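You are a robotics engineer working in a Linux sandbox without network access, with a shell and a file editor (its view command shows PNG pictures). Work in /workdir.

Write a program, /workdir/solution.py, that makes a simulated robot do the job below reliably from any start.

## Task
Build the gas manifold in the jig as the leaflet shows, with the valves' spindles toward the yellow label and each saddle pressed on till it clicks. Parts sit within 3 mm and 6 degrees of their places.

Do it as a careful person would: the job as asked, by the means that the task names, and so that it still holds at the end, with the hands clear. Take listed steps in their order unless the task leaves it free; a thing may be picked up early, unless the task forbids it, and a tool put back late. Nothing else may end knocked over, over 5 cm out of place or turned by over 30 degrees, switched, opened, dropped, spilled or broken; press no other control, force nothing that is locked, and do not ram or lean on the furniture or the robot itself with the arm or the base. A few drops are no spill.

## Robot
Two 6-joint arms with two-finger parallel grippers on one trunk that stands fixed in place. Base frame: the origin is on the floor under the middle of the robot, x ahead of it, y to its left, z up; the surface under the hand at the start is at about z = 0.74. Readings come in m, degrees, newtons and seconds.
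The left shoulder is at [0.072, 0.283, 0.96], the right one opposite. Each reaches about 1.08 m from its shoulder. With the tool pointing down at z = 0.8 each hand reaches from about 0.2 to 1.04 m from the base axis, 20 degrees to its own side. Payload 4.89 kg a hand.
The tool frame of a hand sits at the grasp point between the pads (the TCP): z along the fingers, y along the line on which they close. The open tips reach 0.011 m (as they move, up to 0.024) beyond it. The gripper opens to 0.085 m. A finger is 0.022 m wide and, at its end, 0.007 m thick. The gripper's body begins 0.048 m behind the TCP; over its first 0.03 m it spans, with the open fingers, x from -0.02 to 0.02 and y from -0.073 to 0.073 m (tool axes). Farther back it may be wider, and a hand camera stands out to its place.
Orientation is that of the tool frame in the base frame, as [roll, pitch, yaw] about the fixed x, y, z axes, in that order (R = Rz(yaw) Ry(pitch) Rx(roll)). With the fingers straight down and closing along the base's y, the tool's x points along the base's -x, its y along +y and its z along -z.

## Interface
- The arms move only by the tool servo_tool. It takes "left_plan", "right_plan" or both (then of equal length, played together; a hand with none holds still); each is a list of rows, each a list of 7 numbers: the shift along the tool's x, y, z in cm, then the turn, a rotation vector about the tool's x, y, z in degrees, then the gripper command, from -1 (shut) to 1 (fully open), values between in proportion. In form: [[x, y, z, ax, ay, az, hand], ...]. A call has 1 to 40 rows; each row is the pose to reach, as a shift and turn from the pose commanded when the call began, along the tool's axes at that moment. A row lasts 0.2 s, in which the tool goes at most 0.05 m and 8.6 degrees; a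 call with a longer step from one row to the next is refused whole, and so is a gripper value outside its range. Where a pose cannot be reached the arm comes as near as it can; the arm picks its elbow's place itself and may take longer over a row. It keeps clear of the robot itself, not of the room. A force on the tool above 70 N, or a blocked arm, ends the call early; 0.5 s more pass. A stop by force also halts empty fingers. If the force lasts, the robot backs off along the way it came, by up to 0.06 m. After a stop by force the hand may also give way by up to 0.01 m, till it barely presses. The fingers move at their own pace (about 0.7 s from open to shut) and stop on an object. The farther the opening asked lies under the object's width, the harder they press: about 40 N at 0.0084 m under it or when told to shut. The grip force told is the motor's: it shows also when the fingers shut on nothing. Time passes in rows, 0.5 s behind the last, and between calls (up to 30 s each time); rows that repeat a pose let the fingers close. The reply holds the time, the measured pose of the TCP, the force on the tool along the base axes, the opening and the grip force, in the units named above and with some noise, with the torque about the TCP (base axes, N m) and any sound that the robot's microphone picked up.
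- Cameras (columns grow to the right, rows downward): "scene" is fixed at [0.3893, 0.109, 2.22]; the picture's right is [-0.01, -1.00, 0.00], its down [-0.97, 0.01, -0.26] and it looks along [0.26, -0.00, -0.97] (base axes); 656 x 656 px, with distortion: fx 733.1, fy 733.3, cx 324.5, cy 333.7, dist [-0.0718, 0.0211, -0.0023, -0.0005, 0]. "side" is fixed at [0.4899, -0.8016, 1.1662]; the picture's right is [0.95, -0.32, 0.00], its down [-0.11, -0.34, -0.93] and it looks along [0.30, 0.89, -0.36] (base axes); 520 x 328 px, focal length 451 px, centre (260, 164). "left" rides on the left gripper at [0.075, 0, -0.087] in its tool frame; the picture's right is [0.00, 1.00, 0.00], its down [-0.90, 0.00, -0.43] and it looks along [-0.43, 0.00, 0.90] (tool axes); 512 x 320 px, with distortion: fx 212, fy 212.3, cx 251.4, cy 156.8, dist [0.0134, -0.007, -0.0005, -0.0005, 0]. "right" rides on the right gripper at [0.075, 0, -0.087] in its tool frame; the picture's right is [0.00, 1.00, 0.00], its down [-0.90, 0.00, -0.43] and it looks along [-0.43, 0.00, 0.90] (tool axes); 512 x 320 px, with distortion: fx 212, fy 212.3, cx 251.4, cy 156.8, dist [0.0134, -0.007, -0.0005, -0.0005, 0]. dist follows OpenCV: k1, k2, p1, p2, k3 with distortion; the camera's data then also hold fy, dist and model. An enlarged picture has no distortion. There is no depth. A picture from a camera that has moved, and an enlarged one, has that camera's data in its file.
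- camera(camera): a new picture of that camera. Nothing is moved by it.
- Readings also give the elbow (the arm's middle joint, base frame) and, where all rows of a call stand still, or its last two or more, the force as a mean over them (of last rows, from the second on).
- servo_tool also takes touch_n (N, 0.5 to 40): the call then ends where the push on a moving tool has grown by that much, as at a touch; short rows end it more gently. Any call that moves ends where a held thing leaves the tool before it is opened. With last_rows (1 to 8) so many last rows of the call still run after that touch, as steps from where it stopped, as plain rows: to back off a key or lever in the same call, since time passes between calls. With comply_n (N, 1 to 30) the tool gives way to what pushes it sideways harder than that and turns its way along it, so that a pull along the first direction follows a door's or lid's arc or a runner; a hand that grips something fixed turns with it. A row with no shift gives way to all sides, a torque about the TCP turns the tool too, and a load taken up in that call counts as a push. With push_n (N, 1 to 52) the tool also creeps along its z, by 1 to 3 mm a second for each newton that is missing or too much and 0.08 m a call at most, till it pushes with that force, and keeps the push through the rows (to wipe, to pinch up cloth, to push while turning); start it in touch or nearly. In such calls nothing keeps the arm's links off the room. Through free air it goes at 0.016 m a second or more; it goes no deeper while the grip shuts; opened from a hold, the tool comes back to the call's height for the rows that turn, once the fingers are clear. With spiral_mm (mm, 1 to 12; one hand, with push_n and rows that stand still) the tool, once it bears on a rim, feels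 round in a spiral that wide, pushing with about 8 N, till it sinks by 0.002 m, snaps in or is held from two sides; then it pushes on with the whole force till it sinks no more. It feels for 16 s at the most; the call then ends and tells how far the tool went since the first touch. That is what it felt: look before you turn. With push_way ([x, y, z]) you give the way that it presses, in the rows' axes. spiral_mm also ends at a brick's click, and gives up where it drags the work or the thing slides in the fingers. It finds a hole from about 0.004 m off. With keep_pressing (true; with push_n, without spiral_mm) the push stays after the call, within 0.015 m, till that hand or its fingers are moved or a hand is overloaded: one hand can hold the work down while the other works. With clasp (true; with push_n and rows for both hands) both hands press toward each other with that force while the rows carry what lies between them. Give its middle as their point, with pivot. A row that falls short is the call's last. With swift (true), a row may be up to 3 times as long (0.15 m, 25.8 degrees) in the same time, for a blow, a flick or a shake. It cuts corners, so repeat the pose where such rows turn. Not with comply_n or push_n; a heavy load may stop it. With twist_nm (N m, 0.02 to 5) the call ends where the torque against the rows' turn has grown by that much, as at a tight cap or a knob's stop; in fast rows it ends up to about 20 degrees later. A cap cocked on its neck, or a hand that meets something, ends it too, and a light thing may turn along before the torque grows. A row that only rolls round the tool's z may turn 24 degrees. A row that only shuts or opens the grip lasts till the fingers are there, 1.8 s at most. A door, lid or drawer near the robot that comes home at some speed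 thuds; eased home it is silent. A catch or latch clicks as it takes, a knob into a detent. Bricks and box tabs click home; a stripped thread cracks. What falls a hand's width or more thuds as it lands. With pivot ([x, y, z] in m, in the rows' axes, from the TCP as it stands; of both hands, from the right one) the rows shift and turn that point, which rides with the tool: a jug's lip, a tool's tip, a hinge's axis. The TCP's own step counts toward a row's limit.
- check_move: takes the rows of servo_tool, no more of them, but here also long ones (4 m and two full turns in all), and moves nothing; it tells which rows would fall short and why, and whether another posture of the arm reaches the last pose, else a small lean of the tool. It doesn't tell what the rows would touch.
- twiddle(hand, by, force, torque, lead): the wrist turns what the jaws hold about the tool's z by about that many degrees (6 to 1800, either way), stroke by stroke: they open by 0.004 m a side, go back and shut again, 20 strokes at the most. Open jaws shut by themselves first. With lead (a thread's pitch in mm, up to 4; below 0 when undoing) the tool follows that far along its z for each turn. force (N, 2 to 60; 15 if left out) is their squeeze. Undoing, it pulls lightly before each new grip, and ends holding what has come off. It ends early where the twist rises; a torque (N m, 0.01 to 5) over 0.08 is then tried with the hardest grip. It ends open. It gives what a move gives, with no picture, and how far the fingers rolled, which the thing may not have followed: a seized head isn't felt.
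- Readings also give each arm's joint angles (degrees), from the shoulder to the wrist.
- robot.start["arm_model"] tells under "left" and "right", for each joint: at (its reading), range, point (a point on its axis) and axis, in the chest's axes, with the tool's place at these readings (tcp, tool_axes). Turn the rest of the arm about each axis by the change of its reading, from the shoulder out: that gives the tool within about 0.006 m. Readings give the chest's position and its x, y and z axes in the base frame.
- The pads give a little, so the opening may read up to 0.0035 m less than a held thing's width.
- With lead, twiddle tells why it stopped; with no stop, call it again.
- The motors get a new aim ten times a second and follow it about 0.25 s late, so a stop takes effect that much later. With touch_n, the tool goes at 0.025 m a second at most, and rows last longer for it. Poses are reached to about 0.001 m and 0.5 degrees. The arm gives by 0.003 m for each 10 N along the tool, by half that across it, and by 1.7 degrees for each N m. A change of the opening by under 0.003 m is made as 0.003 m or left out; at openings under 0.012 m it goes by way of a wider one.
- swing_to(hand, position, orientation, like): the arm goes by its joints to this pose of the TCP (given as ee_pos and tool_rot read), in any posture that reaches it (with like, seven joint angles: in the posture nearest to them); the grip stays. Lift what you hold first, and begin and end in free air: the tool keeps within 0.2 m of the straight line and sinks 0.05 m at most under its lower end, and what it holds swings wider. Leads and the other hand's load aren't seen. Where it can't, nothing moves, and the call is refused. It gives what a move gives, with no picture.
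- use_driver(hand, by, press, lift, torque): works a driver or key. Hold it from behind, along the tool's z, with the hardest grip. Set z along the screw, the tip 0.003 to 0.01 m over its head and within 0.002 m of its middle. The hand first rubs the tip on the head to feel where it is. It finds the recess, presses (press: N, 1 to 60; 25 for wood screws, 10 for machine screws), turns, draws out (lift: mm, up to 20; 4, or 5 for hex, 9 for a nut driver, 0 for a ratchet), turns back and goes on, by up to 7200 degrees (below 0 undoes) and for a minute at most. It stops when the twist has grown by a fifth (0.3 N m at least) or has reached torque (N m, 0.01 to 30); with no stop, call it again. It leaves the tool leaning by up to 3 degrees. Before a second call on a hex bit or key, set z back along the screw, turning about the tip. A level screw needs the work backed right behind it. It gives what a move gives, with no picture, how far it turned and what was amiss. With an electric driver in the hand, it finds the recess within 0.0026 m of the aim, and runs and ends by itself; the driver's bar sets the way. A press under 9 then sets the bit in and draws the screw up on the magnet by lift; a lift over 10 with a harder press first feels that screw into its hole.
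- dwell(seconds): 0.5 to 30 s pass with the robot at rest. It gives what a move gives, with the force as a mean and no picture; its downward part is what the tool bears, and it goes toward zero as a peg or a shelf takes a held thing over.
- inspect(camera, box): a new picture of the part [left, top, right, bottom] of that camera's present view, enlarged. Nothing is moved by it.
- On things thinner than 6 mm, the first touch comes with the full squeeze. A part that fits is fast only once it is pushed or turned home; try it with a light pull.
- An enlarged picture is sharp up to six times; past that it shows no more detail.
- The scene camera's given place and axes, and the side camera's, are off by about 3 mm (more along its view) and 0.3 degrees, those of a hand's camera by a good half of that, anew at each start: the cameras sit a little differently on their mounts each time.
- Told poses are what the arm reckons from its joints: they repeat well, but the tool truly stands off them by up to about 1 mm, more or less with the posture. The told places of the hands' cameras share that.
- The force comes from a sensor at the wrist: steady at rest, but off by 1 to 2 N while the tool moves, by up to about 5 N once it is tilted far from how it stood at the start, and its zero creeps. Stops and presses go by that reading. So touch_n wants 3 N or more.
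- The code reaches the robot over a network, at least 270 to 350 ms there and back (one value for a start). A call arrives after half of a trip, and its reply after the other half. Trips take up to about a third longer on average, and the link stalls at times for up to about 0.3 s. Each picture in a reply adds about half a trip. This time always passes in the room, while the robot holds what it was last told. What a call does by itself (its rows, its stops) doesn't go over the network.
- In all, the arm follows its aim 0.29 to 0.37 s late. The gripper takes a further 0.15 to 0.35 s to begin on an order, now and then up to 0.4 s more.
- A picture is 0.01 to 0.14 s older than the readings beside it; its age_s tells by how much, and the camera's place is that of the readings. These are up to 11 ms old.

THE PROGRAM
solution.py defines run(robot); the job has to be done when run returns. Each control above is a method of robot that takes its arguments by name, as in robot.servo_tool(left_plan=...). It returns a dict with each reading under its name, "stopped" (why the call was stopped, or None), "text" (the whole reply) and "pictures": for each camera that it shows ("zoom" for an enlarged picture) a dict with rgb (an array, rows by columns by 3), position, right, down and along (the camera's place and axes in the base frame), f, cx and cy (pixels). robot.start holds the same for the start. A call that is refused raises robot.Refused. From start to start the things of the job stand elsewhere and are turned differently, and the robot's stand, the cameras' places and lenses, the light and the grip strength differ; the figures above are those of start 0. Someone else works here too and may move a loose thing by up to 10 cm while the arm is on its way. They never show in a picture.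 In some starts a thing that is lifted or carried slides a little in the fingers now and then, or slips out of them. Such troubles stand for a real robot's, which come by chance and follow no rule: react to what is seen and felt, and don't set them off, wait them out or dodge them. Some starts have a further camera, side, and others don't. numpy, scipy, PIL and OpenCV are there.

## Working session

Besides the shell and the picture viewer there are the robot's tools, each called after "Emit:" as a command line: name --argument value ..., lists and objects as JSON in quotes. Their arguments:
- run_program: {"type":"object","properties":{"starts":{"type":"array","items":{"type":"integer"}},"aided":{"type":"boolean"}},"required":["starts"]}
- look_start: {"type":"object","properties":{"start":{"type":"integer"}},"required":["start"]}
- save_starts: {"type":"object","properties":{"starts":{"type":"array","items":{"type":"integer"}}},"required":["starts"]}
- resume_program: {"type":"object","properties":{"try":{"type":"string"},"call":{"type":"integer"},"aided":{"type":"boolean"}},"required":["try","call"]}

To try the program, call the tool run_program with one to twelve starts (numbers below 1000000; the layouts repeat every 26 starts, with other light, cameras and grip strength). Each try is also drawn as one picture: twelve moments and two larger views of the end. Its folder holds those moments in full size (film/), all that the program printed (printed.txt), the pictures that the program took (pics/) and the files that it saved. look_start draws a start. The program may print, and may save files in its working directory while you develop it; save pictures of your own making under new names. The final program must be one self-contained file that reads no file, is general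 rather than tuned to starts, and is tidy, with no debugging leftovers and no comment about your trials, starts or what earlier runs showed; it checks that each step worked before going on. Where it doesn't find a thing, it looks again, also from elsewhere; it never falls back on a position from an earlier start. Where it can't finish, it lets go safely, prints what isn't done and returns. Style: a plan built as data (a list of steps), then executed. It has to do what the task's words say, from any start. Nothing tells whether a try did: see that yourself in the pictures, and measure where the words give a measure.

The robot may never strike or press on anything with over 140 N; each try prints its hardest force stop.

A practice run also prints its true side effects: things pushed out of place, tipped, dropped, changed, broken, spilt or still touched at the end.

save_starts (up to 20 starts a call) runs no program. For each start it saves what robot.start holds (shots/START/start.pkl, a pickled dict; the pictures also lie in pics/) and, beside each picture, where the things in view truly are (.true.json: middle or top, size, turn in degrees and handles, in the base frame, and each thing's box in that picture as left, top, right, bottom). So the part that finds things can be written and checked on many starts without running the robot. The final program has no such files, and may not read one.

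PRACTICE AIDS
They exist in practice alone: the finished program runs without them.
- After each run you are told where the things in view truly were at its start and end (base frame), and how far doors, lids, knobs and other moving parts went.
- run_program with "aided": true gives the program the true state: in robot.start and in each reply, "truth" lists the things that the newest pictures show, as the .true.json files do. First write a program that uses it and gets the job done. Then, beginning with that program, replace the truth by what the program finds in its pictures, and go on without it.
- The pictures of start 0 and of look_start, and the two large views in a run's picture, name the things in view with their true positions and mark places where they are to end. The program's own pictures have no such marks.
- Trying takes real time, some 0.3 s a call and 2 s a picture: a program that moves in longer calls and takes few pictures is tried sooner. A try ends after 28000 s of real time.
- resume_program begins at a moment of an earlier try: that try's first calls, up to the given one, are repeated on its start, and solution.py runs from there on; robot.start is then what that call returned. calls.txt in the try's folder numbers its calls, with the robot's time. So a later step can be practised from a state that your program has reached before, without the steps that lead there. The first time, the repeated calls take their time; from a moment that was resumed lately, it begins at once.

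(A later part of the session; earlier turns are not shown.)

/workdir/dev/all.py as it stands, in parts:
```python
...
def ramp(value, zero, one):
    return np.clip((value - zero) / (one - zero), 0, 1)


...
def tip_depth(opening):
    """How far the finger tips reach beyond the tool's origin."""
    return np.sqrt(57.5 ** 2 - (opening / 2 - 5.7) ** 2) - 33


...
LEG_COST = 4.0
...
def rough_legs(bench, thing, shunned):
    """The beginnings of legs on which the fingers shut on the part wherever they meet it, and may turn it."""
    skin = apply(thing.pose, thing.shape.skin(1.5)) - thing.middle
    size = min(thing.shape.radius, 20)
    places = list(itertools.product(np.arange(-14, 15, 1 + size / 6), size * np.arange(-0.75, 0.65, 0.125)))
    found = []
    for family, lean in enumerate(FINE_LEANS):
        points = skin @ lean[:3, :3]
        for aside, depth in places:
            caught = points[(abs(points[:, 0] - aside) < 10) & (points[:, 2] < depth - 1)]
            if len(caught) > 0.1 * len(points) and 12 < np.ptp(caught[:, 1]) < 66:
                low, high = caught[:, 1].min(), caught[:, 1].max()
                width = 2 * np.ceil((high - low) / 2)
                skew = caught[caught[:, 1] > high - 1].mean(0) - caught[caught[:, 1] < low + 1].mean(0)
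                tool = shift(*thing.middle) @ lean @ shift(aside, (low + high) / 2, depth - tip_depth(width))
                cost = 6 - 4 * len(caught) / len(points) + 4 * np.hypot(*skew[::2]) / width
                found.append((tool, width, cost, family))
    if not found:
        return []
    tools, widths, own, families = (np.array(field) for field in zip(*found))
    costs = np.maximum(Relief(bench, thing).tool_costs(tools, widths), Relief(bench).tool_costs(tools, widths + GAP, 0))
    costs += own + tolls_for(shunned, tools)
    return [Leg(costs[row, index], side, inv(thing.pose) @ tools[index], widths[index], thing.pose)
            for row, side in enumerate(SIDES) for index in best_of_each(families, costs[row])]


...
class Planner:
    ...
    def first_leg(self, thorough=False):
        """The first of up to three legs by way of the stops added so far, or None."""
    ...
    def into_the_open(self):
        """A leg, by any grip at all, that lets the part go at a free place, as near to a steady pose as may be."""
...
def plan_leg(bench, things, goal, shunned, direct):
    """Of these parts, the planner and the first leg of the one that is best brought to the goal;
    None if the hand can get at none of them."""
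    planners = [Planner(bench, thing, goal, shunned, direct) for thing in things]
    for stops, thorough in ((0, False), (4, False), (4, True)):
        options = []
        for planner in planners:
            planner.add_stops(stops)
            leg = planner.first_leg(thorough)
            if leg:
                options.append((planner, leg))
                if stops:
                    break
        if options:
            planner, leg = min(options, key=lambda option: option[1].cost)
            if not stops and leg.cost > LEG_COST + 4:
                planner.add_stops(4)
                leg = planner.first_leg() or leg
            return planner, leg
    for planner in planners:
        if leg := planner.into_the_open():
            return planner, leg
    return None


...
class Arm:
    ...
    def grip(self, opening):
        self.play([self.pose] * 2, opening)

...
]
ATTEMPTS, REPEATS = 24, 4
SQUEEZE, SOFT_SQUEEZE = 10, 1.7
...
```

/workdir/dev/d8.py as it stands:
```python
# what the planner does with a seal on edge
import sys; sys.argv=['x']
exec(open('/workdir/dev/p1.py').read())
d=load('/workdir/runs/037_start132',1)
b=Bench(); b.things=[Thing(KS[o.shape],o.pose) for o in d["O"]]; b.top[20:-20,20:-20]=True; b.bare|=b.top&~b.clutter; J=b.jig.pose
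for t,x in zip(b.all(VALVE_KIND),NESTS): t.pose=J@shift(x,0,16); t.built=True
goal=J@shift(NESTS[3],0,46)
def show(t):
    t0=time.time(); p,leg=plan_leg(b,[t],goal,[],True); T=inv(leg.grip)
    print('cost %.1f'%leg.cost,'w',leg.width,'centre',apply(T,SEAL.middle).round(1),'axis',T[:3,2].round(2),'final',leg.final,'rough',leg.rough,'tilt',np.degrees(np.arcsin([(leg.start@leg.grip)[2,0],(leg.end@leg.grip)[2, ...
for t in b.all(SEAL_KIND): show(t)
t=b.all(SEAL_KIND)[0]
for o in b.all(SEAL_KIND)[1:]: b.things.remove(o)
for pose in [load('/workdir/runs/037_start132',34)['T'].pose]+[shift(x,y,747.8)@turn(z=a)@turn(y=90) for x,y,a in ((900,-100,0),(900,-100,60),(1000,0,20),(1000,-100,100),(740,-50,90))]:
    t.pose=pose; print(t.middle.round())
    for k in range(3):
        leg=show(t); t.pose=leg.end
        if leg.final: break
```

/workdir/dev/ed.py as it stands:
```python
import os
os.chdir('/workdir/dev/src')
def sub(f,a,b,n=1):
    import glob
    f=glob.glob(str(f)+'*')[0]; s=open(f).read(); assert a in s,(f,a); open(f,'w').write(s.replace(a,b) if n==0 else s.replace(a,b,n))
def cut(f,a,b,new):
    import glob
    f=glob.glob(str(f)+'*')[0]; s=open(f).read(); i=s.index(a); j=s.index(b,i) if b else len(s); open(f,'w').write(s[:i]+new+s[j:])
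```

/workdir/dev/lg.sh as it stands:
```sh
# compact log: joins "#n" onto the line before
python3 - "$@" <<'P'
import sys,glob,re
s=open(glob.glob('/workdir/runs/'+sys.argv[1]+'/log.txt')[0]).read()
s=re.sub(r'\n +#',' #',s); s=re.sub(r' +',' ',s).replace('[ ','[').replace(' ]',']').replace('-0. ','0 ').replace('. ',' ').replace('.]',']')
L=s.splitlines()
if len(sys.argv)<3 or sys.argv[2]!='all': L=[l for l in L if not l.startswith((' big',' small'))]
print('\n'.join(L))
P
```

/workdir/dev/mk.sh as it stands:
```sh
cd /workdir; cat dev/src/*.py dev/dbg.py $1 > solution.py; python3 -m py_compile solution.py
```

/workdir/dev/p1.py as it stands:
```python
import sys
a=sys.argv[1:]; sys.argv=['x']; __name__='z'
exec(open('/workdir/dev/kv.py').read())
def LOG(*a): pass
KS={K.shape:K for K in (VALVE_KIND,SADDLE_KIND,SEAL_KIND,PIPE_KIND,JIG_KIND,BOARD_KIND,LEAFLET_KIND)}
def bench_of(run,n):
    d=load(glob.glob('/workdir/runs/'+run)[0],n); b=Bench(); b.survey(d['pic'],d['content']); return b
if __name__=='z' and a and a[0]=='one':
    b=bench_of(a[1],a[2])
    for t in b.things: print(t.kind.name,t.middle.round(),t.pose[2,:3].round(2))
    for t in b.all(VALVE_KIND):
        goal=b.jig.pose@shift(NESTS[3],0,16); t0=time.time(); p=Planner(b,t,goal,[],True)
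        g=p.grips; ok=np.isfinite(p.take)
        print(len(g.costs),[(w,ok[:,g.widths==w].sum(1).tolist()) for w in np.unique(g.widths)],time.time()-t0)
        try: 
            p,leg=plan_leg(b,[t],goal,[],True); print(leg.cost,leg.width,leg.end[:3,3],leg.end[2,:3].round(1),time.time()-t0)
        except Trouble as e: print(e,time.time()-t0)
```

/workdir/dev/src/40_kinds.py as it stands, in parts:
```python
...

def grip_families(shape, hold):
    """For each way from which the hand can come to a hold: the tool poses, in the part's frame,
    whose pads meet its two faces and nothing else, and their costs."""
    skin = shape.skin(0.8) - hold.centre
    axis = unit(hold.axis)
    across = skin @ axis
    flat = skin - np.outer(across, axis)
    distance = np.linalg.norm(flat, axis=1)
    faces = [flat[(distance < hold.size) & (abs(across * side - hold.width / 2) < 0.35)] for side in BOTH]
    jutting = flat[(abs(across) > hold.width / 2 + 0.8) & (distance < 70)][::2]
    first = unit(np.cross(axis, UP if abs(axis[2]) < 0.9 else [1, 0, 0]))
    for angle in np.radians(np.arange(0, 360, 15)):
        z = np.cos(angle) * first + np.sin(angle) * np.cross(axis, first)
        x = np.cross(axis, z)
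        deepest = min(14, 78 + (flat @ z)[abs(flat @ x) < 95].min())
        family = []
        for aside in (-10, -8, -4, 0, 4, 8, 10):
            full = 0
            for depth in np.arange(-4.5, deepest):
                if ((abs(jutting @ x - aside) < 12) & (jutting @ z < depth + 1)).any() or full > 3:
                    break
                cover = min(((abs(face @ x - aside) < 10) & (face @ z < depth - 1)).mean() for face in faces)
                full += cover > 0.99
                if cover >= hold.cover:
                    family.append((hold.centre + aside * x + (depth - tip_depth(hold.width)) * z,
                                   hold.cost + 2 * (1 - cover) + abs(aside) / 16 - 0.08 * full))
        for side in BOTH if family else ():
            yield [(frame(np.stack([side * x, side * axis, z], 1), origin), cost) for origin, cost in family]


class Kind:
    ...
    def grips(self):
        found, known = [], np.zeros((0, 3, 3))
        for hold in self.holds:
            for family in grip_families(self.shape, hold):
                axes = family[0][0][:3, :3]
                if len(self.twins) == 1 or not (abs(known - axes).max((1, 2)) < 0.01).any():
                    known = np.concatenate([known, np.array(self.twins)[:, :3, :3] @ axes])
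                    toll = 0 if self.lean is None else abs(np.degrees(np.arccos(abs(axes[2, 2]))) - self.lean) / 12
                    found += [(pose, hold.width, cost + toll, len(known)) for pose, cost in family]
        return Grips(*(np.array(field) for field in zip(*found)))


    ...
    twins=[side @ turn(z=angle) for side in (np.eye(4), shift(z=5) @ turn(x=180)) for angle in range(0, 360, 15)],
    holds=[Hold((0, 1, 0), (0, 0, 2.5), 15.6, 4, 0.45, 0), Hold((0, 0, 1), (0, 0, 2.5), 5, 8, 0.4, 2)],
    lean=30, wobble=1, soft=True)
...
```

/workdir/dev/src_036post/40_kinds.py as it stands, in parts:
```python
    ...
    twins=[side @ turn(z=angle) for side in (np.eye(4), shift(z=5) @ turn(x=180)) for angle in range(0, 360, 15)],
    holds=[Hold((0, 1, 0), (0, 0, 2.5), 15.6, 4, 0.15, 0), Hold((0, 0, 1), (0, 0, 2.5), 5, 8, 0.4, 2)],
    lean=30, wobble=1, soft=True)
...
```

```bash
cd /workdir; cat > /tmp/e.py <<'EOF'
exec(open('/workdir/dev/ed.py').read())
sub(40,"def grip_families(shape, hold):","def grip_families(shape, hold, soft):")
sub(40,'''whose pads meet its two faces and nothing else, and their costs."""''','''whose pads meet its two faces and nothing else, and their costs. A soft part escapes a shallow grip."""''')
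sub(40,'''                    family.append((hold.centre + aside * x + (depth - tip_depth(hold.width)) * z,
                                   hold.cost + 2 * (1 - cover) + abs(aside) / 16 - 0.08 * full))''',
'''                    shallow = 2 * (1 - cover) + 6 * soft * ramp(cover, 0.6, 0.15)
                    family.append((hold.centre + aside * x + (depth - tip_depth(hold.width)) * z,
                                   hold.cost + shallow + abs(aside) / 16 - 0.08 * full))''')
sub(40,"grip_families(self.shape, hold):","grip_families(self.shape, hold, self.soft):")
sub(40,"15.6, 4, 0.45, 0)","15.6, 4, 0.15, 0)")
sub(70,'''                skew = caught[caught[:, 1] > high - 1].mean(0) - caught[caught[:, 1] < low + 1].mean(0)
''','''                touches = np.array([caught[abs(caught[:, 1] - face) < 1].mean(0) for face in (low, high)])
''')
sub(70,'''                cost = 6 - 4 * len(caught) / len(points) + 4 * np.hypot(*skew[::2]) / width
''','''                cost = (6 - 4 * len(caught) / len(points) + 4 * np.hypot(*np.ptp(touches, axis=0)[::2]) / width
                        + 3 * ramp(depth - touches[:, 2].max(), 3.5, 1.5))
''')
sub(70,'''                leg = planner.first_leg() or leg
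''','''                leg = planner.first_leg() or leg
            if planner.kind.soft and leg.cost > 2 * LEG_COST:
                rough = planner.into_the_open()
                leg = rough if rough and rough.cost + LEG_COST < leg.cost else leg
''')
sub(90,"ATTEMPTS, REPEATS = 24, 4","ATTEMPTS, REPEATS = 24, 6")
EOF
python3 /tmp/e.py; sh dev/mk.sh; (timeout 560 python3 dev/d8.py > /tmp/a.txt 2>&1;  timeout 400 python3 dev/p2.py mc r 40 5 >> /tmp/a.txt 2>&1) & timeout 560 python3 dev/d5.py 035_start89 > /tmp/b.txt 2>&1; wait; cat /tmp/a.txt /tmp/b.txt
```

```text
cost 2.2 w 15.6 centre [-8.  0. 20.] axis [ 0.5  -0.   -0.87] final True rough False tilt [30. 30.] 2s
cost 2.2 w 15.6 centre [-8.  0. 21.] axis [ 0.5  -0.   -0.87] final True rough False tilt [30. 30.] 1s
cost 2.4 w 15.6 centre [-4.  0. 22.] axis [ 0.5  -0.   -0.87] final True rough False tilt [30. 30.] 1s
cost 2.4 w 15.6 centre [-4.  0. 22.] axis [ 0.5  -0.   -0.87] final True rough False tilt [30. 30.] 2s
[ 953. -305.  758.]
cost 7.8 w 18.0 centre [-7.3  0.  19.3] axis [-0.9  -0.43  0.11] final False rough True tilt [-8. 45.] 7s
cost 3.0 w 15.6 centre [ 4.  0. 22.] axis [-0.5   0.   -0.87] final True rough False tilt [ 14. -30.] 1s
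[ 902. -100.  748.]
cost 4.8 w 15.6 centre [ 0.  0. 21.] axis [ 0.97 -0.   -0.26] final False rough True tilt [-15.  45.] 8s
cost 2.1 w 15.6 centre [-8.  0. 21.] axis [ 0.5  -0.   -0.87] final True rough False tilt [ 0. 30.] 1s
[901. -98. 748.]
cost 6.9 w 15.6 centre [-8.  0. 23.] axis [-0.5   0.   -0.87] final True rough False tilt [ 60. -30.] 1s
[1.002e+03 1.000e+00 7.480e+02]
cost 8.3 w 18.0 centre [-9.6  0.1 20.3] axis [0.72 0.42 0.55] final False rough True tilt [ 37. -30.] 6s
cost 2.2 w 15.6 centre [-8.  0. 21.] axis [ 0.5  -0.   -0.87] final True rough False tilt [-3. 30.] 1s
[1000.  -98.  748.]
cost 7.1 w 18.0 centre [-7.3  0.  19.3] axis [ 0.55 -0.42  0.72] final False rough True tilt [52. -0.] 6s
cost 2.6 w 15.6 centre [-4.  0. 22.] axis [ 0.5  -0.   -0.87] final True rough False tilt [-14.  30.] 1s
[740. -48. 748.]
cost 3.7 w 15.6 centre [-8.  0. 20.] axis [-0.71  0.   -0.71] final False rough True tilt [ 45. -30.] 9s
cost 2.0 w 15.6 centre [-8.  0. 21.] axis [ 0.5  -0.   -0.87] final True rough False tilt [15. 30.] 2s
 15 open [114.  32.  11.] [0. 0. 1.] w14.0 6s
 24 open [69. 37. 11.] [0. 0. 1.] w15.6 7s
 27 open [-19. -34.  11.] [0. 0. 1.] w15.6 7s
bad 0 of 40 tmax 7 costs [5.75 6.   6.25 8.05]
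[879.  47. 740.]
(-111, -36)  rough aside [ -6. -23.   0.] 9s
(-112, -45)  ok aside [  0. -16.   0.] 1s
(-37, -31)  rough aside [  0. -28.   0.] 7s
(37, 30)  rough aside [-0.  8. -0.] 7s
(139.5, -11.6)  o55 [  0. -48.] z[-0. -0. -1.] ok 10s
(142, 5)  o30 [  0. -24.] z[-0. -0. -1.] o30 [  0. -48.] z[-0.   0.3 -1. ] ok 20s
(143, 20)  o55 [-0. 48.] z[-0. -0. -1.] ok 12s
(-141, 0)  o55 [-0. 48.] z[-0. -0. -1.] rough 18s
(-140, -15)  o55 [-0. 24.] z[ 0.  -0.3 -1. ] o55 [  0. -16.] z[-0.   0.3 -1. ] o55 [-0.  8.] z[-0.   0.3 -1. ] 24s
(-143, 18)  STUCK 8s
(-44, -32)  o80 [ 8. -2.] z[-0. -0. -1.] rough aside [  0. -24.   0.] 23s
(-37, -31)  rough aside [  0. -28.   0.] 10s
(30, -36)  o0 [8. 0.] z[ 0.3  0.  -1. ] ok aside [  0. -24.   0.] 25s
(135, 39)  o80 [46. 13.] z[-0.2 -0.1 -1. ] rough 31s
(112, 31)  o80 [-48.  -0.] z[ 0.5  0.  -0.9] ok 15s
(37, 30)  rough aside [-0.  8. -0.] 7s
(-177, 22)  STUCK 10s
(178, 0)  rough 6s
(160, -37)  ok 7s
(-160, 37)  o80 [-46.  12.] z[ 0.3 -0.1 -1. ] ok 17s
(0, 0)  rough 7s
(-11, 10)  rough 6s
```

```bash
cd /workdir; cat > /tmp/e.py <<'EOF'
exec(open('/workdir/dev/ed.py').read())
sub(70,"leg.cost > 2 * LEG_COST:","leg.cost > 3 * LEG_COST:")
EOF
python3 /tmp/e.py; sh dev/final.sh; sh dev/mk.sh; sed -n '/^def plan_leg/,/^class Nudger/p' dev/src/70_planner.py
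```

```text
2117 lines
def plan_leg(bench, things, goal, shunned, direct):
    """Of these parts, the planner and the first leg of the one that is best brought to the goal;
    None if the hand can get at none of them."""
    planners = [Planner(bench, thing, goal, shunned, direct) for thing in things]
    for stops, thorough in ((0, False), (4, False), (4, True)):
        options = []
        for planner in planners:
            planner.add_stops(stops)
            leg = planner.first_leg(thorough)
            if leg:
                options.append((planner, leg))
                if stops:
                    break
        if options:
            planner, leg = min(options, key=lambda option: option[1].cost)
            if not stops and leg.cost > LEG_COST + 4:
                planner.add_stops(4)
                leg = planner.first_leg() or leg
            if planner.kind.soft and leg.cost > 3 * LEG_COST:
                rough = planner.into_the_open()
                leg = rough if rough and rough.cost + LEG_COST < leg.cost else leg
            return planner, leg
    for planner in planners:
        if leg := planner.into_the_open():
            return planner, leg
    return None


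class Nudger:
```

Emit:
run_program --starts '[133,134,135,136,137,139,140,141,142,106]'

```text
start 133: the program ran to its end; ended at 673 s after 281 calls; force stops 0; side effects: none; picture: runs/038_start133/film.png
truly, at the start (base frame, m): short manifold pipe middle [0.728, 0.078, 0.769], turned -88.0 degrees; clip-on valve middle [0.73, 0.453, 0.758], turned -77.0 degrees; valve seal middle [0.953, -0.035, 0.762], turned -120.0 degrees; clip-on valve middle [0.921, 0.337, 0.758], turned 138.0 degrees; valve seal middle [0.932, -0.071, 0.762], turned -120.0 degrees; clip-on valve middle [1.004, 0.388, 0.758], turned -177.0 degrees; valve seal middle [0.911, -0.108, 0.762], turned -120.0 degrees; clip-on valve middle [0.913, 0.435, 0.758], turned -123.0 degrees; valve seal middle [0.89, -0.144, 0.762], turned -120.0 degrees; spring saddle middle [0.797, -0.148, 0.748], turned 13.0 degrees; spring saddle middle [0.667, -0.035, 0.748], turned -93.0 degrees; spring saddle middle [0.655, 0.19, 0.748], turned -142.0 degrees; spring saddle middle [0.875, -0.239, 0.748], turned -112.0 degrees
truly, at the end (base frame, m): short manifold pipe middle [0.83, 0.154, 0.813], turned -90.0 degrees; clip-on valve middle [0.82, 0.237, 0.774], turned -90.0 degrees; clip-on valve middle [0.82, 0.162, 0.774], turned -90.0 degrees; clip-on valve middle [0.82, 0.087, 0.774], turned -90.0 degrees; valve seal middle [0.83, 0.161, 0.784], turned 123.0 degrees; clip-on valve middle [0.819, 0.312, 0.774], turned -90.0 degrees; valve seal middle [0.831, 0.237, 0.784], turned -133.0 degrees; spring saddle middle [0.831, 0.162, 0.791], turned 90.0 degrees; spring saddle middle [0.831, 0.237, 0.791], turned 89.0 degrees; spring saddle middle [0.83, 0.312, 0.791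], turned 90.0 degrees; spring saddle middle [0.831, 0.087, 0.791], turned -90.0 degrees
seal 1 on its spigot: stopped in row 2 (left hand): the held thing left the tool; the commanded pose is now the measured one

start 134: the program ran to its end; ended at 750 s after 306 calls; force stops 0; side effects: none; picture: runs/038_start134/film.png
truly, at the start (base frame, m): short manifold pipe middle [0.72, 0.021, 0.769], turned 109.0 degrees; clip-on valve middle [0.843, 0.375, 0.758], turned 176.0 degrees; valve seal middle [0.93, -0.197, 0.762], turned -70.0 degrees; clip-on valve middle [0.933, 0.44, 0.758], turned -169.0 degrees; valve seal middle [0.944, -0.237, 0.762], turned -70.0 degrees; clip-on valve middle [0.787, 0.368, 0.758], turned 173.0 degrees; valve seal middle [0.959, -0.276, 0.762], turned -70.0 degrees; clip-on valve middle [0.959, 0.253, 0.758], turned 24.0 degrees; valve seal middle [0.973, -0.315, 0.762], turned -70.0 degrees; spring saddle middle [0.763, -0.395, 0.748], turned 25.0 degrees; spring saddle middle [0.816, -0.237, 0.748], turned 119.0 degrees; spring saddle middle [0.948, 0.073, 0.748], turned 22.0 degrees; spring saddle middle [1.081, -0.383, 0.748], turned 102.0 degrees
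truly, at the end (base frame, m): short manifold pipe middle [0.83, 0.055, 0.813], turned -90.0 degrees; clip-on valve middle [0.819, 0.063, 0.774], turned -90.0 degrees; valve seal middle [0.83, 0.213, 0.784], turned -85.0 degrees; clip-on valve middle [0.82, 0.137, 0.774], turned -90.0 degrees; valve seal middle [0.831, 0.137, 0.784], turned -84.0 degrees; clip-on valve middle [0.82, 0.213, 0.774], turned -90.0 degrees; valve seal middle [0.83, -0.012, 0.784], turned -68.0 degrees; clip-on valve middle [0.819, -0.012, 0.774], turned -90.0 degrees; valve seal middle [0.83, 0.063, 0.784], turned -43.0 degrees; spring saddle middle [0.831, 0.213, 0.791], turned -90.0 degrees; spring saddle middle [0.831, 0.137, 0.791], turned -90.0 degrees; spring saddle middle [0.83, -0.012, 0.791], turned 90.0 degrees; spring saddle middle [0.83, 0.063, 0.791], turned -90.0 degrees
valve 1 in its nest: the valve isn't where it was
saddle 3 over its valve: stopped in row 13 (right hand): the held thing left the tool; the commanded pose is now the measured one

start 135: the program ran to its end; ended at 960 s after 376 calls; force stops 0; side effects: none; picture: runs/038_start135/film.png
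truly, at the start (base frame, m): short manifold pipe middle [0.694, -0.14, 0.769], turned 93.0 degrees; clip-on valve middle [0.699, 0.196, 0.758], turned -128.0 degrees; valve seal middle [0.918, -0.156, 0.762], turned -86.0 degrees; clip-on valve middle [0.841, 0.324, 0.758], turned -100.0 degrees; valve seal middle [0.921, -0.198, 0.762], turned -86.0 degrees; clip-on valve middle [0.867, 0.416, 0.758], turned 45.0 degrees; valve seal middle [0.924, -0.24, 0.762], turned -86.0 degrees; clip-on valve middle [1.041, 0.293, 0.758], turned 147.0 degrees; valve seal middle [0.926, -0.281, 0.762], turned -86.0 degrees; spring saddle middle [0.894, -0.348, 0.748], turned -41.0 degrees; spring saddle middle [1.053, -0.392, 0.748], turned -155.0 degrees; spring saddle middle [0.768, -0.112, 0.748], turned -26.0 degrees; spring saddle middle [0.825, -0.275, 0.748], turned -68.0 degrees
truly, at the end (base frame, m): short manifold pipe middle [0.83, 0.005, 0.813], turned -90.0 degrees; clip-on valve middle [0.82, -0.062, 0.774], turned -90.0 degrees; valve seal middle [0.831, 0.162, 0.784], turned 54.0 degrees; clip-on valve middle [0.82, 0.162, 0.774], turned -90.0 degrees; valve seal middle [0.83, -0.063, 0.784], turned -73.0 degrees; clip-on valve middle [0.82, 0.087, 0.774], turned -90.0 degrees; valve seal middle [0.83, 0.087, 0.784], turned -98.0 degrees; clip-on valve middle [0.82, 0.013, 0.774], turned -90.0 degrees; valve seal middle [0.831, 0.013, 0.784], turned 69.0 degrees; spring saddle middle [0.831, 0.162, 0.791], turned -90.0 degrees; spring saddle middle [0.831, -0.062, 0.791], turned 90.0 degrees; spring saddle middle [0.831, 0.013, 0.791], turned -91.0 degrees; spring saddle middle [0.831, 0.087, 0.791], turned -90.0 degrees
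valve 2 in its nest: stopped in row 5 (left hand): the held thing left the tool; the commanded pose is now the measured one
valve 4 in its nest: stopped in row 11 (left hand): the held thing left the tool; the commanded pose is now the measured one
saddle 4 over its valve: the saddle isn't in the fingers as it should be

start 136: the program ran to its end; ended at 1237 s after 440 calls; force stops 0; side effects: none; picture: runs/038_start136/film.png
truly, at the start (base frame, m): short manifold pipe middle [0.699, 0.194, 0.769], turned 93.0 degrees; clip-on valve middle [0.872, 0.266, 0.758], turned 175.0 degrees; valve seal middle [0.865, -0.289, 0.762], turned -51.0 degrees; clip-on valve middle [0.936, 0.104, 0.758], turned 33.0 degrees; valve seal middle [0.891, -0.322, 0.762], turned -51.0 degrees; clip-on valve middle [0.94, 0.41, 0.758], turned 171.0 degrees; valve seal middle [0.918, -0.355, 0.762], turned -51.0 degrees; clip-on valve middle [0.703, 0.472, 0.758], turned 142.0 degrees; valve seal middle [0.944, -0.387, 0.762], turned -51.0 degrees; spring saddle middle [0.947, -0.071, 0.748], turned 139.0 degrees; spring saddle middle [1.091, -0.285, 0.748], turned -141.0 degrees; spring saddle middle [0.678, -0.165, 0.748], turned 154.0 degrees; spring saddle middle [0.662, -0.222, 0.748], turned -161.0 degrees; seal board middle [0.905, -0.338, 0.751], turned -51.0 degrees
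truly, at the end (base frame, m): short manifold pipe middle [0.83, -0.045, 0.813], turned -90.0 degrees; clip-on valve middle [0.819, 0.112, 0.774], turned -90.0 degrees; valve seal middle [0.83, 0.038, 0.784], turned 98.0 degrees; clip-on valve middle [0.82, -0.113, 0.774], turned -90.0 degrees; valve seal middle [0.831, -0.113, 0.784], turned 130.0 degrees; clip-on valve middle [0.819, -0.038, 0.774], turned -90.0 degrees; valve seal middle [0.83, -0.038, 0.784], turned 90.0 degrees; clip-on valve middle [0.819, 0.037, 0.774], turned -91.0 degrees; valve seal middle [0.83, 0.111, 0.784], turned 110.0 degrees; spring saddle middle [0.83, -0.038, 0.791], turned -90.0 degrees; spring saddle middle [0.83, 0.112, 0.791], turned 90.0 degrees; spring saddle middle [0.831, -0.113, 0.791], turned 90.0 degrees; spring saddle middle [0.83, 0.037, 0.791], turned -90.0 degrees
valve 4 in its nest: stopped in row 10 (left hand): the held thing left the tool; the commanded pose is now the measured one
valve 4 in its nest: stopped in row 2 (left hand): the held thing left the tool; the commanded pose is now the measured one
seal 4 on its spigot: stopped in row 2 (right hand): the held thing left the tool; the commanded pose is now the measured one
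seal 4 on its spigot: the seal isn't where it was
saddle 3 over its valve: the right arm fell short by 42 mm and 1 degrees

start 137: the program ran to its end; ended at 733 s after 307 calls; force stops 0; side effects: none; picture: runs/038_start137/film.png
truly, at the start (base frame, m): short manifold pipe middle [0.734, 0.01, 0.769], turned -92.0 degrees; clip-on valve middle [1.036, 0.279, 0.758], turned -19.0 degrees; valve seal middle [0.839, -0.291, 0.762], turned -75.0 degrees; clip-on valve middle [0.97, 0.411, 0.758], turned 14.0 degrees; valve seal middle [0.85, -0.332, 0.762], turned -75.0 degrees; clip-on valve middle [0.922, 0.269, 0.758], turned -112.0 degrees; valve seal middle [0.861, -0.372, 0.762], turned -75.0 degrees; clip-on valve middle [0.91, 0.153, 0.758], turned -64.0 degrees; valve seal middle [0.872, -0.413, 0.762], turned -75.0 degrees; spring saddle middle [0.666, -0.237, 0.748], turned -113.0 degrees; spring saddle middle [0.663, -0.062, 0.748], turned -106.0 degrees; spring saddle middle [0.771, -0.42, 0.748], turned -139.0 degrees; spring saddle middle [0.999, -0.343, 0.748], turned -75.0 degrees; seal board middle [0.855, -0.352, 0.751], turned -75.0 degrees
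truly, at the end (base frame, m): short manifold pipe middle [0.83, -0.046, 0.813], turned -90.0 degrees; clip-on valve middle [0.82, -0.113, 0.774], turned -90.0 degrees; valve seal middle [0.831, -0.038, 0.784], turned -110.0 degrees; clip-on valve middle [0.819, -0.038, 0.774], turned -90.0 degrees; valve seal middle [0.83, 0.111, 0.784], turned -43.0 degrees; clip-on valve middle [0.82, 0.037, 0.774], turned -90.0 degrees; valve seal middle [0.83, 0.037, 0.784], turned -11.0 degrees; clip-on valve middle [0.819, 0.112, 0.774], turned -90.0 degrees; valve seal middle [0.831, -0.113, 0.784], turned 57.0 degrees; spring saddle middle [0.83, 0.112, 0.791], turned 90.0 degrees; spring saddle middle [0.831, 0.037, 0.791], turned 90.0 degrees; spring saddle middle [0.831, -0.113, 0.791], turned 90.0 degrees; spring saddle middle [0.83, -0.038, 0.791], turned -90.0 degrees
seal 1 on its spigot: the seal isn't in the fingers as it should be
pipe on the valves: stopped in row 5 (left hand): the held thing left the tool; the commanded pose is now the measured one

start 139: the program ran to its end; ended at 1105 s after 446 calls; force stops 0; side effects: none; picture: runs/038_start139/film.png
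truly, at the start (base frame, m): short manifold pipe middle [0.711, -0.002, 0.769], turned -98.0 degrees; clip-on valve middle [0.764, 0.343, 0.758], turned 156.0 degrees; valve seal middle [0.856, -0.259, 0.762], turned -98.0 degrees; clip-on valve middle [0.817, 0.489, 0.758], turned 124.0 degrees; valve seal middle [0.851, -0.301, 0.762], turned -98.0 degrees; clip-on valve middle [0.677, 0.289, 0.758], turned 97.0 degrees; valve seal middle [0.845, -0.342, 0.762], turned -98.0 degrees; clip-on valve middle [0.888, 0.291, 0.758], turned -20.0 degrees; valve seal middle [0.84, -0.384, 0.762], turned -98.0 degrees; spring saddle middle [0.653, -0.326, 0.748], turned -22.0 degrees; spring saddle middle [0.911, -0.2, 0.748], turned 106.0 degrees; spring saddle middle [0.919, -0.253, 0.748], turned 169.0 degrees; spring saddle middle [0.894, -0.109, 0.748], turned -169.0 degrees; seal board middle [0.848, -0.322, 0.751], turned -98.0 degrees
truly, at the end (base frame, m): short manifold pipe middle [0.83, -0.046, 0.813], turned -90.0 degrees; clip-on valve middle [0.819, 0.112, 0.774], turned -90.0 degrees; valve seal middle [0.831, -0.039, 0.784], turned -99.0 degrees; clip-on valve middle [0.82, -0.038, 0.774], turned -90.0 degrees; valve seal middle [0.83, 0.112, 0.784], turned 54.0 degrees; clip-on valve middle [0.819, -0.113, 0.774], turned -90.0 degrees; valve seal middle [0.831, 0.037, 0.784], turned 58.0 degrees; clip-on valve middle [0.82, 0.037, 0.774], turned -90.0 degrees; valve seal middle [0.83, -0.112, 0.784], turned 117.0 degrees; spring saddle middle [0.83, 0.112, 0.791], turned 90.0 degrees; spring saddle middle [0.83, -0.113, 0.791], turned 90.0 degrees; spring saddle middle [0.831, 0.037, 0.791], turned 90.0 degrees; spring saddle middle [0.831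, -0.038, 0.791], turned 90.0 degrees
valve 4 in its nest: stopped in row 5 (right hand): the held thing left the tool; the commanded pose is now the measured one
seal 3 on its spigot: stopped in row 2 (right hand): the held thing left the tool; the commanded pose is now the measured one
saddle 2 over its valve: stopped in row 20 (right hand): the held thing left the tool; the commanded pose is now the measured one

start 140: the program ran to its end; ended at 907 s after 369 calls; force stops 0; side effects: none; picture: runs/038_start140/film.png
truly, at the start (base frame, m): short manifold pipe middle [0.681, -0.136, 0.769], turned 78.0 degrees; clip-on valve middle [0.922, 0.538, 0.758], turned -9.0 degrees; valve seal middle [0.93, -0.24, 0.762], turned -118.0 degrees; clip-on valve middle [0.82, 0.368, 0.758], turned 143.0 degrees; valve seal middle [0.91, -0.277, 0.762], turned -118.0 degrees; clip-on valve middle [0.971, 0.257, 0.758], turned 105.0 degrees; valve seal middle [0.891, -0.313, 0.762], turned -118.0 degrees; clip-on valve middle [0.744, 0.197, 0.758], turned 109.0 degrees; valve seal middle [0.871, -0.35, 0.762], turned -118.0 degrees; spring saddle middle [0.923, -0.088, 0.748], turned 9.0 degrees; spring saddle middle [0.818, -0.16, 0.748], turned -98.0 degrees; spring saddle middle [0.798, -0.266, 0.748], turned 152.0 degrees; spring saddle middle [0.946, -0.021, 0.748], turned -133.0 degrees
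truly, at the end (base frame, m): short manifold pipe middle [0.83, 0.054, 0.813], turned -90.0 degrees; clip-on valve middle [0.819, 0.212, 0.774], turned -90.0 degrees; valve seal middle [0.83, 0.062, 0.784], turned -50.0 degrees; clip-on valve middle [0.819, 0.062, 0.774], turned -89.0 degrees; valve seal middle [0.83, -0.013, 0.784], turned 58.0 degrees; clip-on valve middle [0.82, -0.013, 0.774], turned -90.0 degrees; valve seal middle [0.83, 0.213, 0.784], turned 67.0 degrees; clip-on valve middle [0.819, 0.137, 0.774], turned -90.0 degrees; valve seal middle [0.83, 0.137, 0.784], turned -39.0 degrees; spring saddle middle [0.831, -0.013, 0.791], turned 90.0 degrees; spring saddle middle [0.83, 0.212, 0.791], turned -90.0 degrees; spring saddle middle [0.83, 0.137, 0.791], turned -90.0 degrees; spring saddle middle [0.83, 0.063, 0.791], turned -90.0 degrees
saddles out of the pipe's way: stopped in row 5 (right hand): the held thing left the tool; the commanded pose is now the measured one
saddle 2 over its valve: stopped in row 1 (right hand): the held thing left the tool; the commanded pose is now the measured one

start 141: the program ran to its end; ended at 868 s after 346 calls; force stops 0; side effects: none; picture: runs/038_start141/film.png
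truly, at the start (base frame, m): short manifold pipe middle [0.732, 0.078, 0.769], turned 89.0 degrees; clip-on valve middle [1.014, 0.292, 0.758], turned 13.0 degrees; valve seal middle [0.904, -0.255, 0.762], turned -92.0 degrees; clip-on valve middle [1.025, 0.49, 0.758], turned 125.0 degrees; valve seal middle [0.903, -0.297, 0.762], turned -92.0 degrees; clip-on valve middle [0.9, 0.368, 0.758], turned 99.0 degrees; valve seal middle [0.902, -0.339, 0.762], turned -92.0 degrees; clip-on valve middle [0.815, 0.091, 0.758], turned 43.0 degrees; valve seal middle [0.901, -0.381, 0.762], turned -92.0 degrees; spring saddle middle [0.702, -0.418, 0.748], turned -151.0 degrees; spring saddle middle [0.976, -0.413, 0.748], turned 64.0 degrees; spring saddle middle [0.969, -0.03, 0.748], turned -86.0 degrees; spring saddle middle [0.815, -0.314, 0.748], turned -90.0 degrees
truly, at the end (base frame, m): short manifold pipe middle [0.88, 0.005, 0.813], turned -90.0 degrees; clip-on valve middle [0.87, 0.013, 0.774], turned -90.0 degrees; valve seal middle [0.881, -0.063, 0.784], turned -124.0 degrees; clip-on valve middle [0.869, -0.063, 0.774], turned -90.0 degrees; valve seal middle [0.88, 0.087, 0.784], turned -18.0 degrees; clip-on valve middle [0.87, 0.087, 0.774], turned -90.0 degrees; valve seal middle [0.881, 0.013, 0.784], turned 49.0 degrees; clip-on valve middle [0.87, 0.162, 0.774], turned -90.0 degrees; valve seal middle [0.88, 0.162, 0.784], turned 24.0 degrees; spring saddle middle [0.881, 0.087, 0.791], turned -90.0 degrees; spring saddle middle [0.881, 0.162, 0.791], turned -90.0 degrees; spring saddle middle [0.88, -0.063, 0.791], turned 90.0 degrees; spring saddle middle [0.881, 0.013, 0.791], turned -90.0 degrees
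valve 2 in its nest: stopped in row 8 (left hand): the held thing left the tool; the commanded pose is now the measured one
valve 4 in its nest: stopped in row 5 (left hand): the held thing left the tool; the commanded pose is now the measured one

start 142: the program ran to its end; ended at 1089 s after 387 calls; force stops 0; side effects: none; picture: runs/038_start142/film.png
truly, at the start (base frame, m): short manifold pipe middle [0.742, 0.061, 0.769], turned -90.0 degrees; clip-on valve middle [0.984, 0.389, 0.758], turned -167.0 degrees; valve seal middle [0.934, -0.184, 0.762], turned -65.0 degrees; clip-on valve middle [0.657, 0.164, 0.758], turned -18.0 degrees; valve seal middle [0.952, -0.222, 0.762], turned -65.0 degrees; clip-on valve middle [0.947, 0.146, 0.758], turned -13.0 degrees; valve seal middle [0.969, -0.261, 0.762], turned -65.0 degrees; clip-on valve middle [0.747, 0.409, 0.758], turned -20.0 degrees; valve seal middle [0.987, -0.299, 0.762], turned -65.0 degrees; spring saddle middle [0.841, -0.216, 0.748], turned 38.0 degrees; spring saddle middle [1.057, -0.338, 0.748], turned 152.0 degrees; spring saddle middle [0.906, 0.058, 0.748], turned -55.0 degrees; spring saddle middle [0.676, -0.123, 0.748], turned 41.0 degrees; seal board middle [0.96, -0.241, 0.751], turned -65.0 degrees
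truly, at the end (base frame, m): short manifold pipe middle [0.83, 0.054, 0.813], turned -90.0 degrees; clip-on valve middle [0.82, 0.062, 0.774], turned -90.0 degrees; valve seal middle [0.83, -0.013, 0.784], turned -8.0 degrees; clip-on valve middle [0.82, 0.138, 0.774], turned -90.0 degrees; clip-on valve middle [0.819, -0.013, 0.774], turned -90.0 degrees; valve seal middle [0.831, 0.062, 0.784], turned -47.0 degrees; clip-on valve middle [0.82, 0.212, 0.774], turned -90.0 degrees; valve seal middle [0.831, 0.212, 0.784], turned -48.0 degrees; spring saddle middle [0.831, 0.212, 0.791], turned -90.0 degrees; spring saddle middle [0.83, -0.013, 0.791], turned 90.0 degrees; spring saddle middle [0.831, 0.062, 0.791], turned 90.0 degrees; spring saddle middle [0.831, 0.138, 0.791], turned 90.0 degrees
seal 1 on its spigot: the seal isn't in the fingers as it should be

start 106: the program ran to its end; ended at 659 s after 301 calls; force stops 0; side effects: none; picture: runs/038_start106/film.png
truly, at the start (base frame, m): short manifold pipe middle [0.689, 0.205, 0.769], turned 97.0 degrees; clip-on valve middle [0.72, 0.542, 0.758], turned -35.0 degrees; valve seal middle [0.932, -0.227, 0.762], turned -72.0 degrees; clip-on valve middle [0.958, 0.327, 0.758], turned -35.0 degrees; valve seal middle [0.946, -0.267, 0.762], turned -72.0 degrees; clip-on valve middle [0.808, 0.449, 0.758], turned 70.0 degrees; valve seal middle [0.959, -0.307, 0.762], turned -72.0 degrees; clip-on valve middle [0.95, 0.221, 0.758], turned 143.0 degrees; valve seal middle [0.972, -0.347, 0.762], turned -72.0 degrees; spring saddle middle [0.822, -0.269, 0.748], turned 119.0 degrees; spring saddle middle [0.747, -0.095, 0.748], turned -47.0 degrees; spring saddle middle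 [0.736, -0.152, 0.748], turned 101.0 degrees; spring saddle middle [1.0, -0.042, 0.748], turned 17.0 degrees
truly, at the end (base frame, m): short manifold pipe middle [0.829, 0.055, 0.813], turned -90.0 degrees; clip-on valve middle [0.82, 0.213, 0.774], turned -90.0 degrees; valve seal middle [0.83, 0.138, 0.784], turned 61.0 degrees; clip-on valve middle [0.819, -0.013, 0.774], turned -90.0 degrees; valve seal middle [0.83, -0.013, 0.784], turned -68.0 degrees; clip-on valve middle [0.819, 0.137, 0.774], turned -90.0 degrees; valve seal middle [0.83, 0.063, 0.784], turned -84.0 degrees; clip-on valve middle [0.819, 0.063, 0.774], turned -90.0 degrees; valve seal middle [0.83, 0.213, 0.784], turned -83.0 degrees; spring saddle middle [0.83, 0.137, 0.791], turned -90.0 degrees; spring saddle middle [0.831, 0.213, 0.791], turned 90.0 degrees; spring saddle middle [0.83, 0.063, 0.791], turned -90.0 degrees; spring saddle middle [0.83, -0.013, 0.791], turned 89.0 degrees
```

```bash
cd /workdir; for r in 133 142; do echo == $r; sh dev/lg.sh 038_start$r all | sed -n '/LEG.*seal 1/,/LEG.*pipe on/p' | cut -c1-170 | grep -v -E "^ (small|big|leaflet|stray)" | head -48; done
```

```text
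== 133
LEG t 161.3 seal 1 on its spigot L [910 -109] w 15.6 c 2.4 tilt [30 30] 
 look seal 0.9 [1.1 1.4 0] [0 0 1.4] #18
 !! [] stopped in row 2 (left hand): the held thing left the tool; the commanded pose is now the measured one
TROUBLE seal 1 on its spigot: stopped in row 2 (left hand): the held thing left the tool; the commanded pose is now the measured one
LEG t 195.5 seal 1 on its spigot L [953 -36] w 15.6 c 2.4 tilt [30 30] 
 look seal 0.89 [0.1 0.7 0] [0 0 2.2] #20
 shut 15.1 3.3 [0.8 -0.7 -0.6]
 hand 0.94 [-0.4 0.3 -0.2] [0 -1.1 -0] 15.1 #21
 look valve 0.89 [-1.1 -1 0.1] [0 0 -0.7] #22
 lowered [-0.2 0.1 -0.7] [0.1, -0.7, 0.8]
 look seal 0.97 [0.1 0.1 0.1] [0.7 1.6 0.8] #23
LEG t 258.2 seal 2 on its spigot L [890 -145] w 15.6 c 2.2 tilt [30 30] 
 look seal 0.89 [0.1 0.2 0] [0.1 0 -1.8] #24
 shut 15.5 5.8 [-0.4 0.3 -0]
 hand 0.96 [0.4 0 0.1] [-0.3 -2.8 -0.2] 15.5 #25
 look valve 0.93 [-0.5 -1.4 0.2] [0 0 0.2] #26
 lowered [0 0.6 -1.8] [0.4, -0.2, 0.0]
 look seal 0.97 [0.4 0.2 0] [0.1 0.4 -0.2] #27
LEG t 289.5 seal 3 on its spigot R [911 -108] w 15.6 c 2.3 tilt [30 30] 
 look seal 0.89 [-0.3 0.2 0] [-0.1 0 -0.1] #28
 shut 15.1 11.5 [-0.2 -0.2 0.2]
 hand 0.9 [0.8 0.2 0.2] [-0.1 -3.7 -0.1] 15.1 #29
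 look valve 0.92 [-0.1 -0.9 0.1] [0 -0.1 0.2] #30
 lowered [-0.1 0 -1.5] [0.6, 0.5, 3.0]
 look seal 0.96 [-0.3 -1.4 0] [-0.6 1 0] #31
LEG t 332.3 seal 4 on its spigot R [932 -72] w 15.6 c 2.4 tilt [30 30] 
 look seal 0.89 [0.2 -0.4 0] [-0.1 0 0.1] #32
 shut 14.8 2.4 [0.9 0.3 -0.3]
 hand 0.91 [0 0.1 -0.1] [0 -2.3 -0] 14.8 #33
 look valve 0.92 [0.4 -0.3 0.1] [0.1 0 0.3] #34
 lowered [0.5 0 -0.7] [0.6, -0.6, 3.9]
 look seal 0.96 [-0.1 -1 0] [-0.5 0.5 -0.1] #35
LEG t 380.2 pipe on the valves L [726 123] w 16.24 c 0.0 tilt [15 15] 
== 142
LEG t 173.6 seal 1 on its spigot R [935 -184] w 15.6 c 2.4 tilt [30 30] 
 look seal 0.89 [-1.6 0.5 0] [0.1 0 0.4] #18
 shut 14.8 1.3 [0 0.5 -0.1]
 hand 0.29 [3.9 -1 1.1] [0 3 -0] 14.4 #19
 aside True 14.4 [827 206 855]
 lowered [0.3 -0.7 -1.7] [0.2, 0.8, 1.0]
TROUBLE seal 1 on its spigot: the seal isn't in the fingers as it should be
LEG t 288.8 seal 1 on its spigot R [987 -298] w 15.6 c 2.2 tilt [30 30] 
 look seal 0.89 [-0.9 -0.1 0] [-0.1 0 -0.8] #22
 shut 14.8 1.8 [0.4 -0.3 -0]
 hand 0.88 [0.6 -0.1 -0.1] [0 -3.5 0] 14.8 #23
 look valve 0.81 [0.2 -0.3 -0.4] [-0.2 0 -0.8] #24
 lowered [0.1 -0.5 -1.7] [-0.9, 0.7, 0.6]
 look seal 0.96 [0.1 -0.3 -0] [-1 0.4 0.1] #25
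LEG t 328.2 seal 2 on its spigot R [951 -222] w 15.6 c 2.2 tilt [30 30] 
 look seal 0.89 [0 0.2 0] [-0.1 0 -1.1] #26
 shut 15.2 4.0 [-0.2 -0.2 -0.1]
 hand 0.93 [0 -0.2 -0.1] [-0.2 -3.3 0] 15.2 #27
 look valve 0.96 [-0.6 -0.7 -0.1] [0.1 0 -0.3] #28
 lowered [0.4 -0.2 -2.3] [0.5, 1.3, 1.3]
 look seal 0.97 [0.3 -0.4 -0] [-0.3 0.6 -0.1] #29
LEG t 365.8 seal 3 on its spigot R [969 -260] w 15.6 c 2.2 tilt [30 30] 
 look seal 0.88 [0.1 0.2 0] [0.1 0.1 -0.4] #30
 shut 15.2 3.0 [-0.1 0.2 0.4]
 hand 0.87 [0.3 0.1 -0.1] [-0.1 -2.6 -0] 15.2 #31
 look valve 0.91 [-1.1 -0.8 -0.1] [0.3 -0.2 -0.3] #32
 lowered [0.5 -0.2 -1.4] [0.1, 0.9, 1.1]
 look seal 0.95 [0.4 -0.7 0] [0.5 0.5 -0.5] #33
 examine seal [934 22 749] 3 0.75 279 ([933.0, 22.1, 750.6], [-0.99, 0.16, 0.02]) #36
LEG t 485.5 seal 4 on its spigot R [935 21] w 15.6 c 4.7 tilt [31 -15] [723 -264] ROUGH
 look seal 0.72 [-1.2 -0.9 -0.1] [0.2 0.4 0.7] #37
 shut 12.9 1.4 [-0.1 0 -0.3]
 lowered [0.3 0.2 0.4] [0.1, 0.1, 2.1]
LEG t 544.9 seal 4 on its spigot R [724 -264] w 15.6 c 5.2 tilt [0 0] 
 look seal 0.86 [-0.4 0.3 -0] [0.1 0.2 -1.5] #39
 shut 14.0 1.2 [-0.1 -0.1 1.6]
 hand 0.74 [1 0.1 0.7] [-0.1 1.1 -0] 14.0 #40
 look valve 0.91 [-1.6 -0.6 -0.2] [0.3 0 -0] #41
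 lowered [0 -0.1 -2] [-0.3, 0.8, -0.6]
 look seal 0.83 [-0.2 0.6 -0] [-0.5 0.2 -0.4] #42
LEG t 622.0 saddles out of the pipe's way R [852 -204] w 25.6 c 10.4 tilt [-30 60] [750 -260] 
 look saddle 0.95 [-1 0.7 0.1] [0 0 0.5] #44
 shut 25.7 29.5 [0.3 0 0.2]
 hand 0.86 [0 0 -0.2] [0 -0.3 0.2] 25.7 #45
 lowered [-0.1 0.7 -0.4] [-1.2, 0.4, 1.2]
LEG t 688.1 pipe on the valves L [742 108] w 16.24 c 0.0 tilt [15 15] 
```

```bash
cd /workdir; sh dev/lg.sh 038_start136 all | grep -B9 -A7 "fell short" | cut -c1-190; sh dev/lg.sh 038_start135 all | grep -B8 -A3 "TROUBLE.*isn't in the f" | cut -c1-190; sh dev/lg.sh 038_start137 all | grep -B7 -A12 "TROUBLE" | cut -c1-190
```

```text
 look saddle 0.97 [-0.1 -0.5 0.1] [0.5 -0.3 -0.2] #64
 lowered [0.4 0.6 1.7] [1.0, -1.7, 0.5]
 !! ['heard: snap'] stopped in row 16 (right hand): the force on the tool changed by as much as was asked; the commanded pose now 
 press 22 0.5 0.0
LEG t 960.1 saddle 3 over its valve R [937 -63] w 25.6 c 11.5 tilt [30 30] [715 0] 
 look saddle 0.94 [-3 -0.9 0.1] [-0.1 -0.1 -0.7] #65
 shut 25.5 29.6 [0.8 -0.2 1]
 hand 0.76 [-0.8 -0.1 2.3] [-0.7 -16.7 0.9] 26.0 #66
 aside True 26.0 [712 0 809]
TROUBLE saddle 3 over its valve: the right arm fell short by 42 mm and 1 degrees
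 leaflet 0.82 758 [2.1 -0.3]
 big seal board 0.57 [907 -343]
 small saddle 0.64 [662 -163 748]
 small saddle 0.96 [763 90 748]
 small saddle 0.26 [1149 -262 768]
 small valve 0.16 [1156 -269 740]
 small valve 0.12 [1133 -249 753]
 !! ['heard: snap'] stopped in row 16 (right hand): the force on the tool changed by as much as was asked; the commanded pose now 
 press 22 0.09999999999999964 -0.0
LEG t 770.1 saddle 4 over its valve R [1042 -399] w 25.6 c 11.7 tilt [30 30] [720 -235] 
 look saddle 0.98 [-2 -2.2 -0] [0.1 -0.2 0.1] #62
 shut 25.6 30.8 [-0.7 -0.2 0.4]
 hand 0.5 [-4.5 -0.4 -1.4] [-0.3 29.8 -1.4] 25.9 #63
 aside True 25.9 [720 -231 814]
 lowered [-0.4 0.1 20] [-0.9, -2.3, 0.3]
TROUBLE saddle 4 over its valve: the saddle isn't in the fingers as it should be
 leaflet 0.88 1334 [2.9 1]
 big seal board 0.77 [924 -220]
 small saddle 0.6 [860 -413 748]
 look valve 0.87 [0.4 0.9 -0.1] [0 -0.3 0] #17
LEG t 163.9 seal 1 on its spigot R [875 -409] w 15.6 c 2.2 tilt [30 30] 
 look seal 0.9 [-3.6 -3 0] [0.1 0 -0] #18
 shut 14.7 2.2 [-2.8 0 3.5]
 hand 0.48 [1.2 0.1 -0.1] [0 2.8 0] 14.7 #19
 aside True 14.7 [827 113 857]
 lowered [0.2 -0.4 -0.4] [1.0, -0.8, 5.3]
TROUBLE seal 1 on its spigot: the seal isn't in the fingers as it should be
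 leaflet 0.97 1231 [1.6 1.9]
 big seal board 0.79 [858 -351]
 big pipe 0.92 [736 54]
 small seal 0.99 [862 -371 760]
 small seal 0.97 [851 -331 760]
 small seal 0.96 [889 -398 748]
 small seal 0.99 [840 -290 760]
 small saddle 0.78 [1006 -355 748]
 small saddle 0.59 [764 -430 748]
 small saddle 0.63 [665 -252 748]
 small saddle 0.67 [664 -79 748]
 small saddle 0.12 [1109 208 753]
--
 small saddle 0.22 [1169 -389 753]
 small saddle 0.22 [1029 -24 768]
 small saddle 0.17 [1024 -40 768] #37
LEG t 378.1 pipe on the valves L [736 54] w 16.24 c 0.0 tilt [15 15] 
 look pipe 0.98 [-1 0.5 -0.2] [-0.1 0 -0.3] #38
 shut 16.7 45.1 [0.7 -0.6 -0.1]
 !! [] stopped in row 5 (left hand): the held thing left the tool; the commanded pose is now the measured one
TROUBLE pipe on the valves: stopped in row 5 (left hand): the held thing left the tool; the commanded pose is now the measured one
 leaflet 0.97 1228 [1 -0.5]
 big seal board 0.8 [859 -353]
 big pipe 0.94 [737 54]
 small saddle 0.79 [1006 -355 748]
 small saddle 0.6 [764 -430 748]
 small saddle 0.64 [665 -252 748]
 small saddle 0.68 [664 -79 748]
 small valve 0.13 [1083 202 753]
 small valve 0.09 [1073 201 753]
 small valve 0.07 [1066 109 753]
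 small valve 0.13 [1065 91 740]
 small valve 0.23 [1076 81 740]
```

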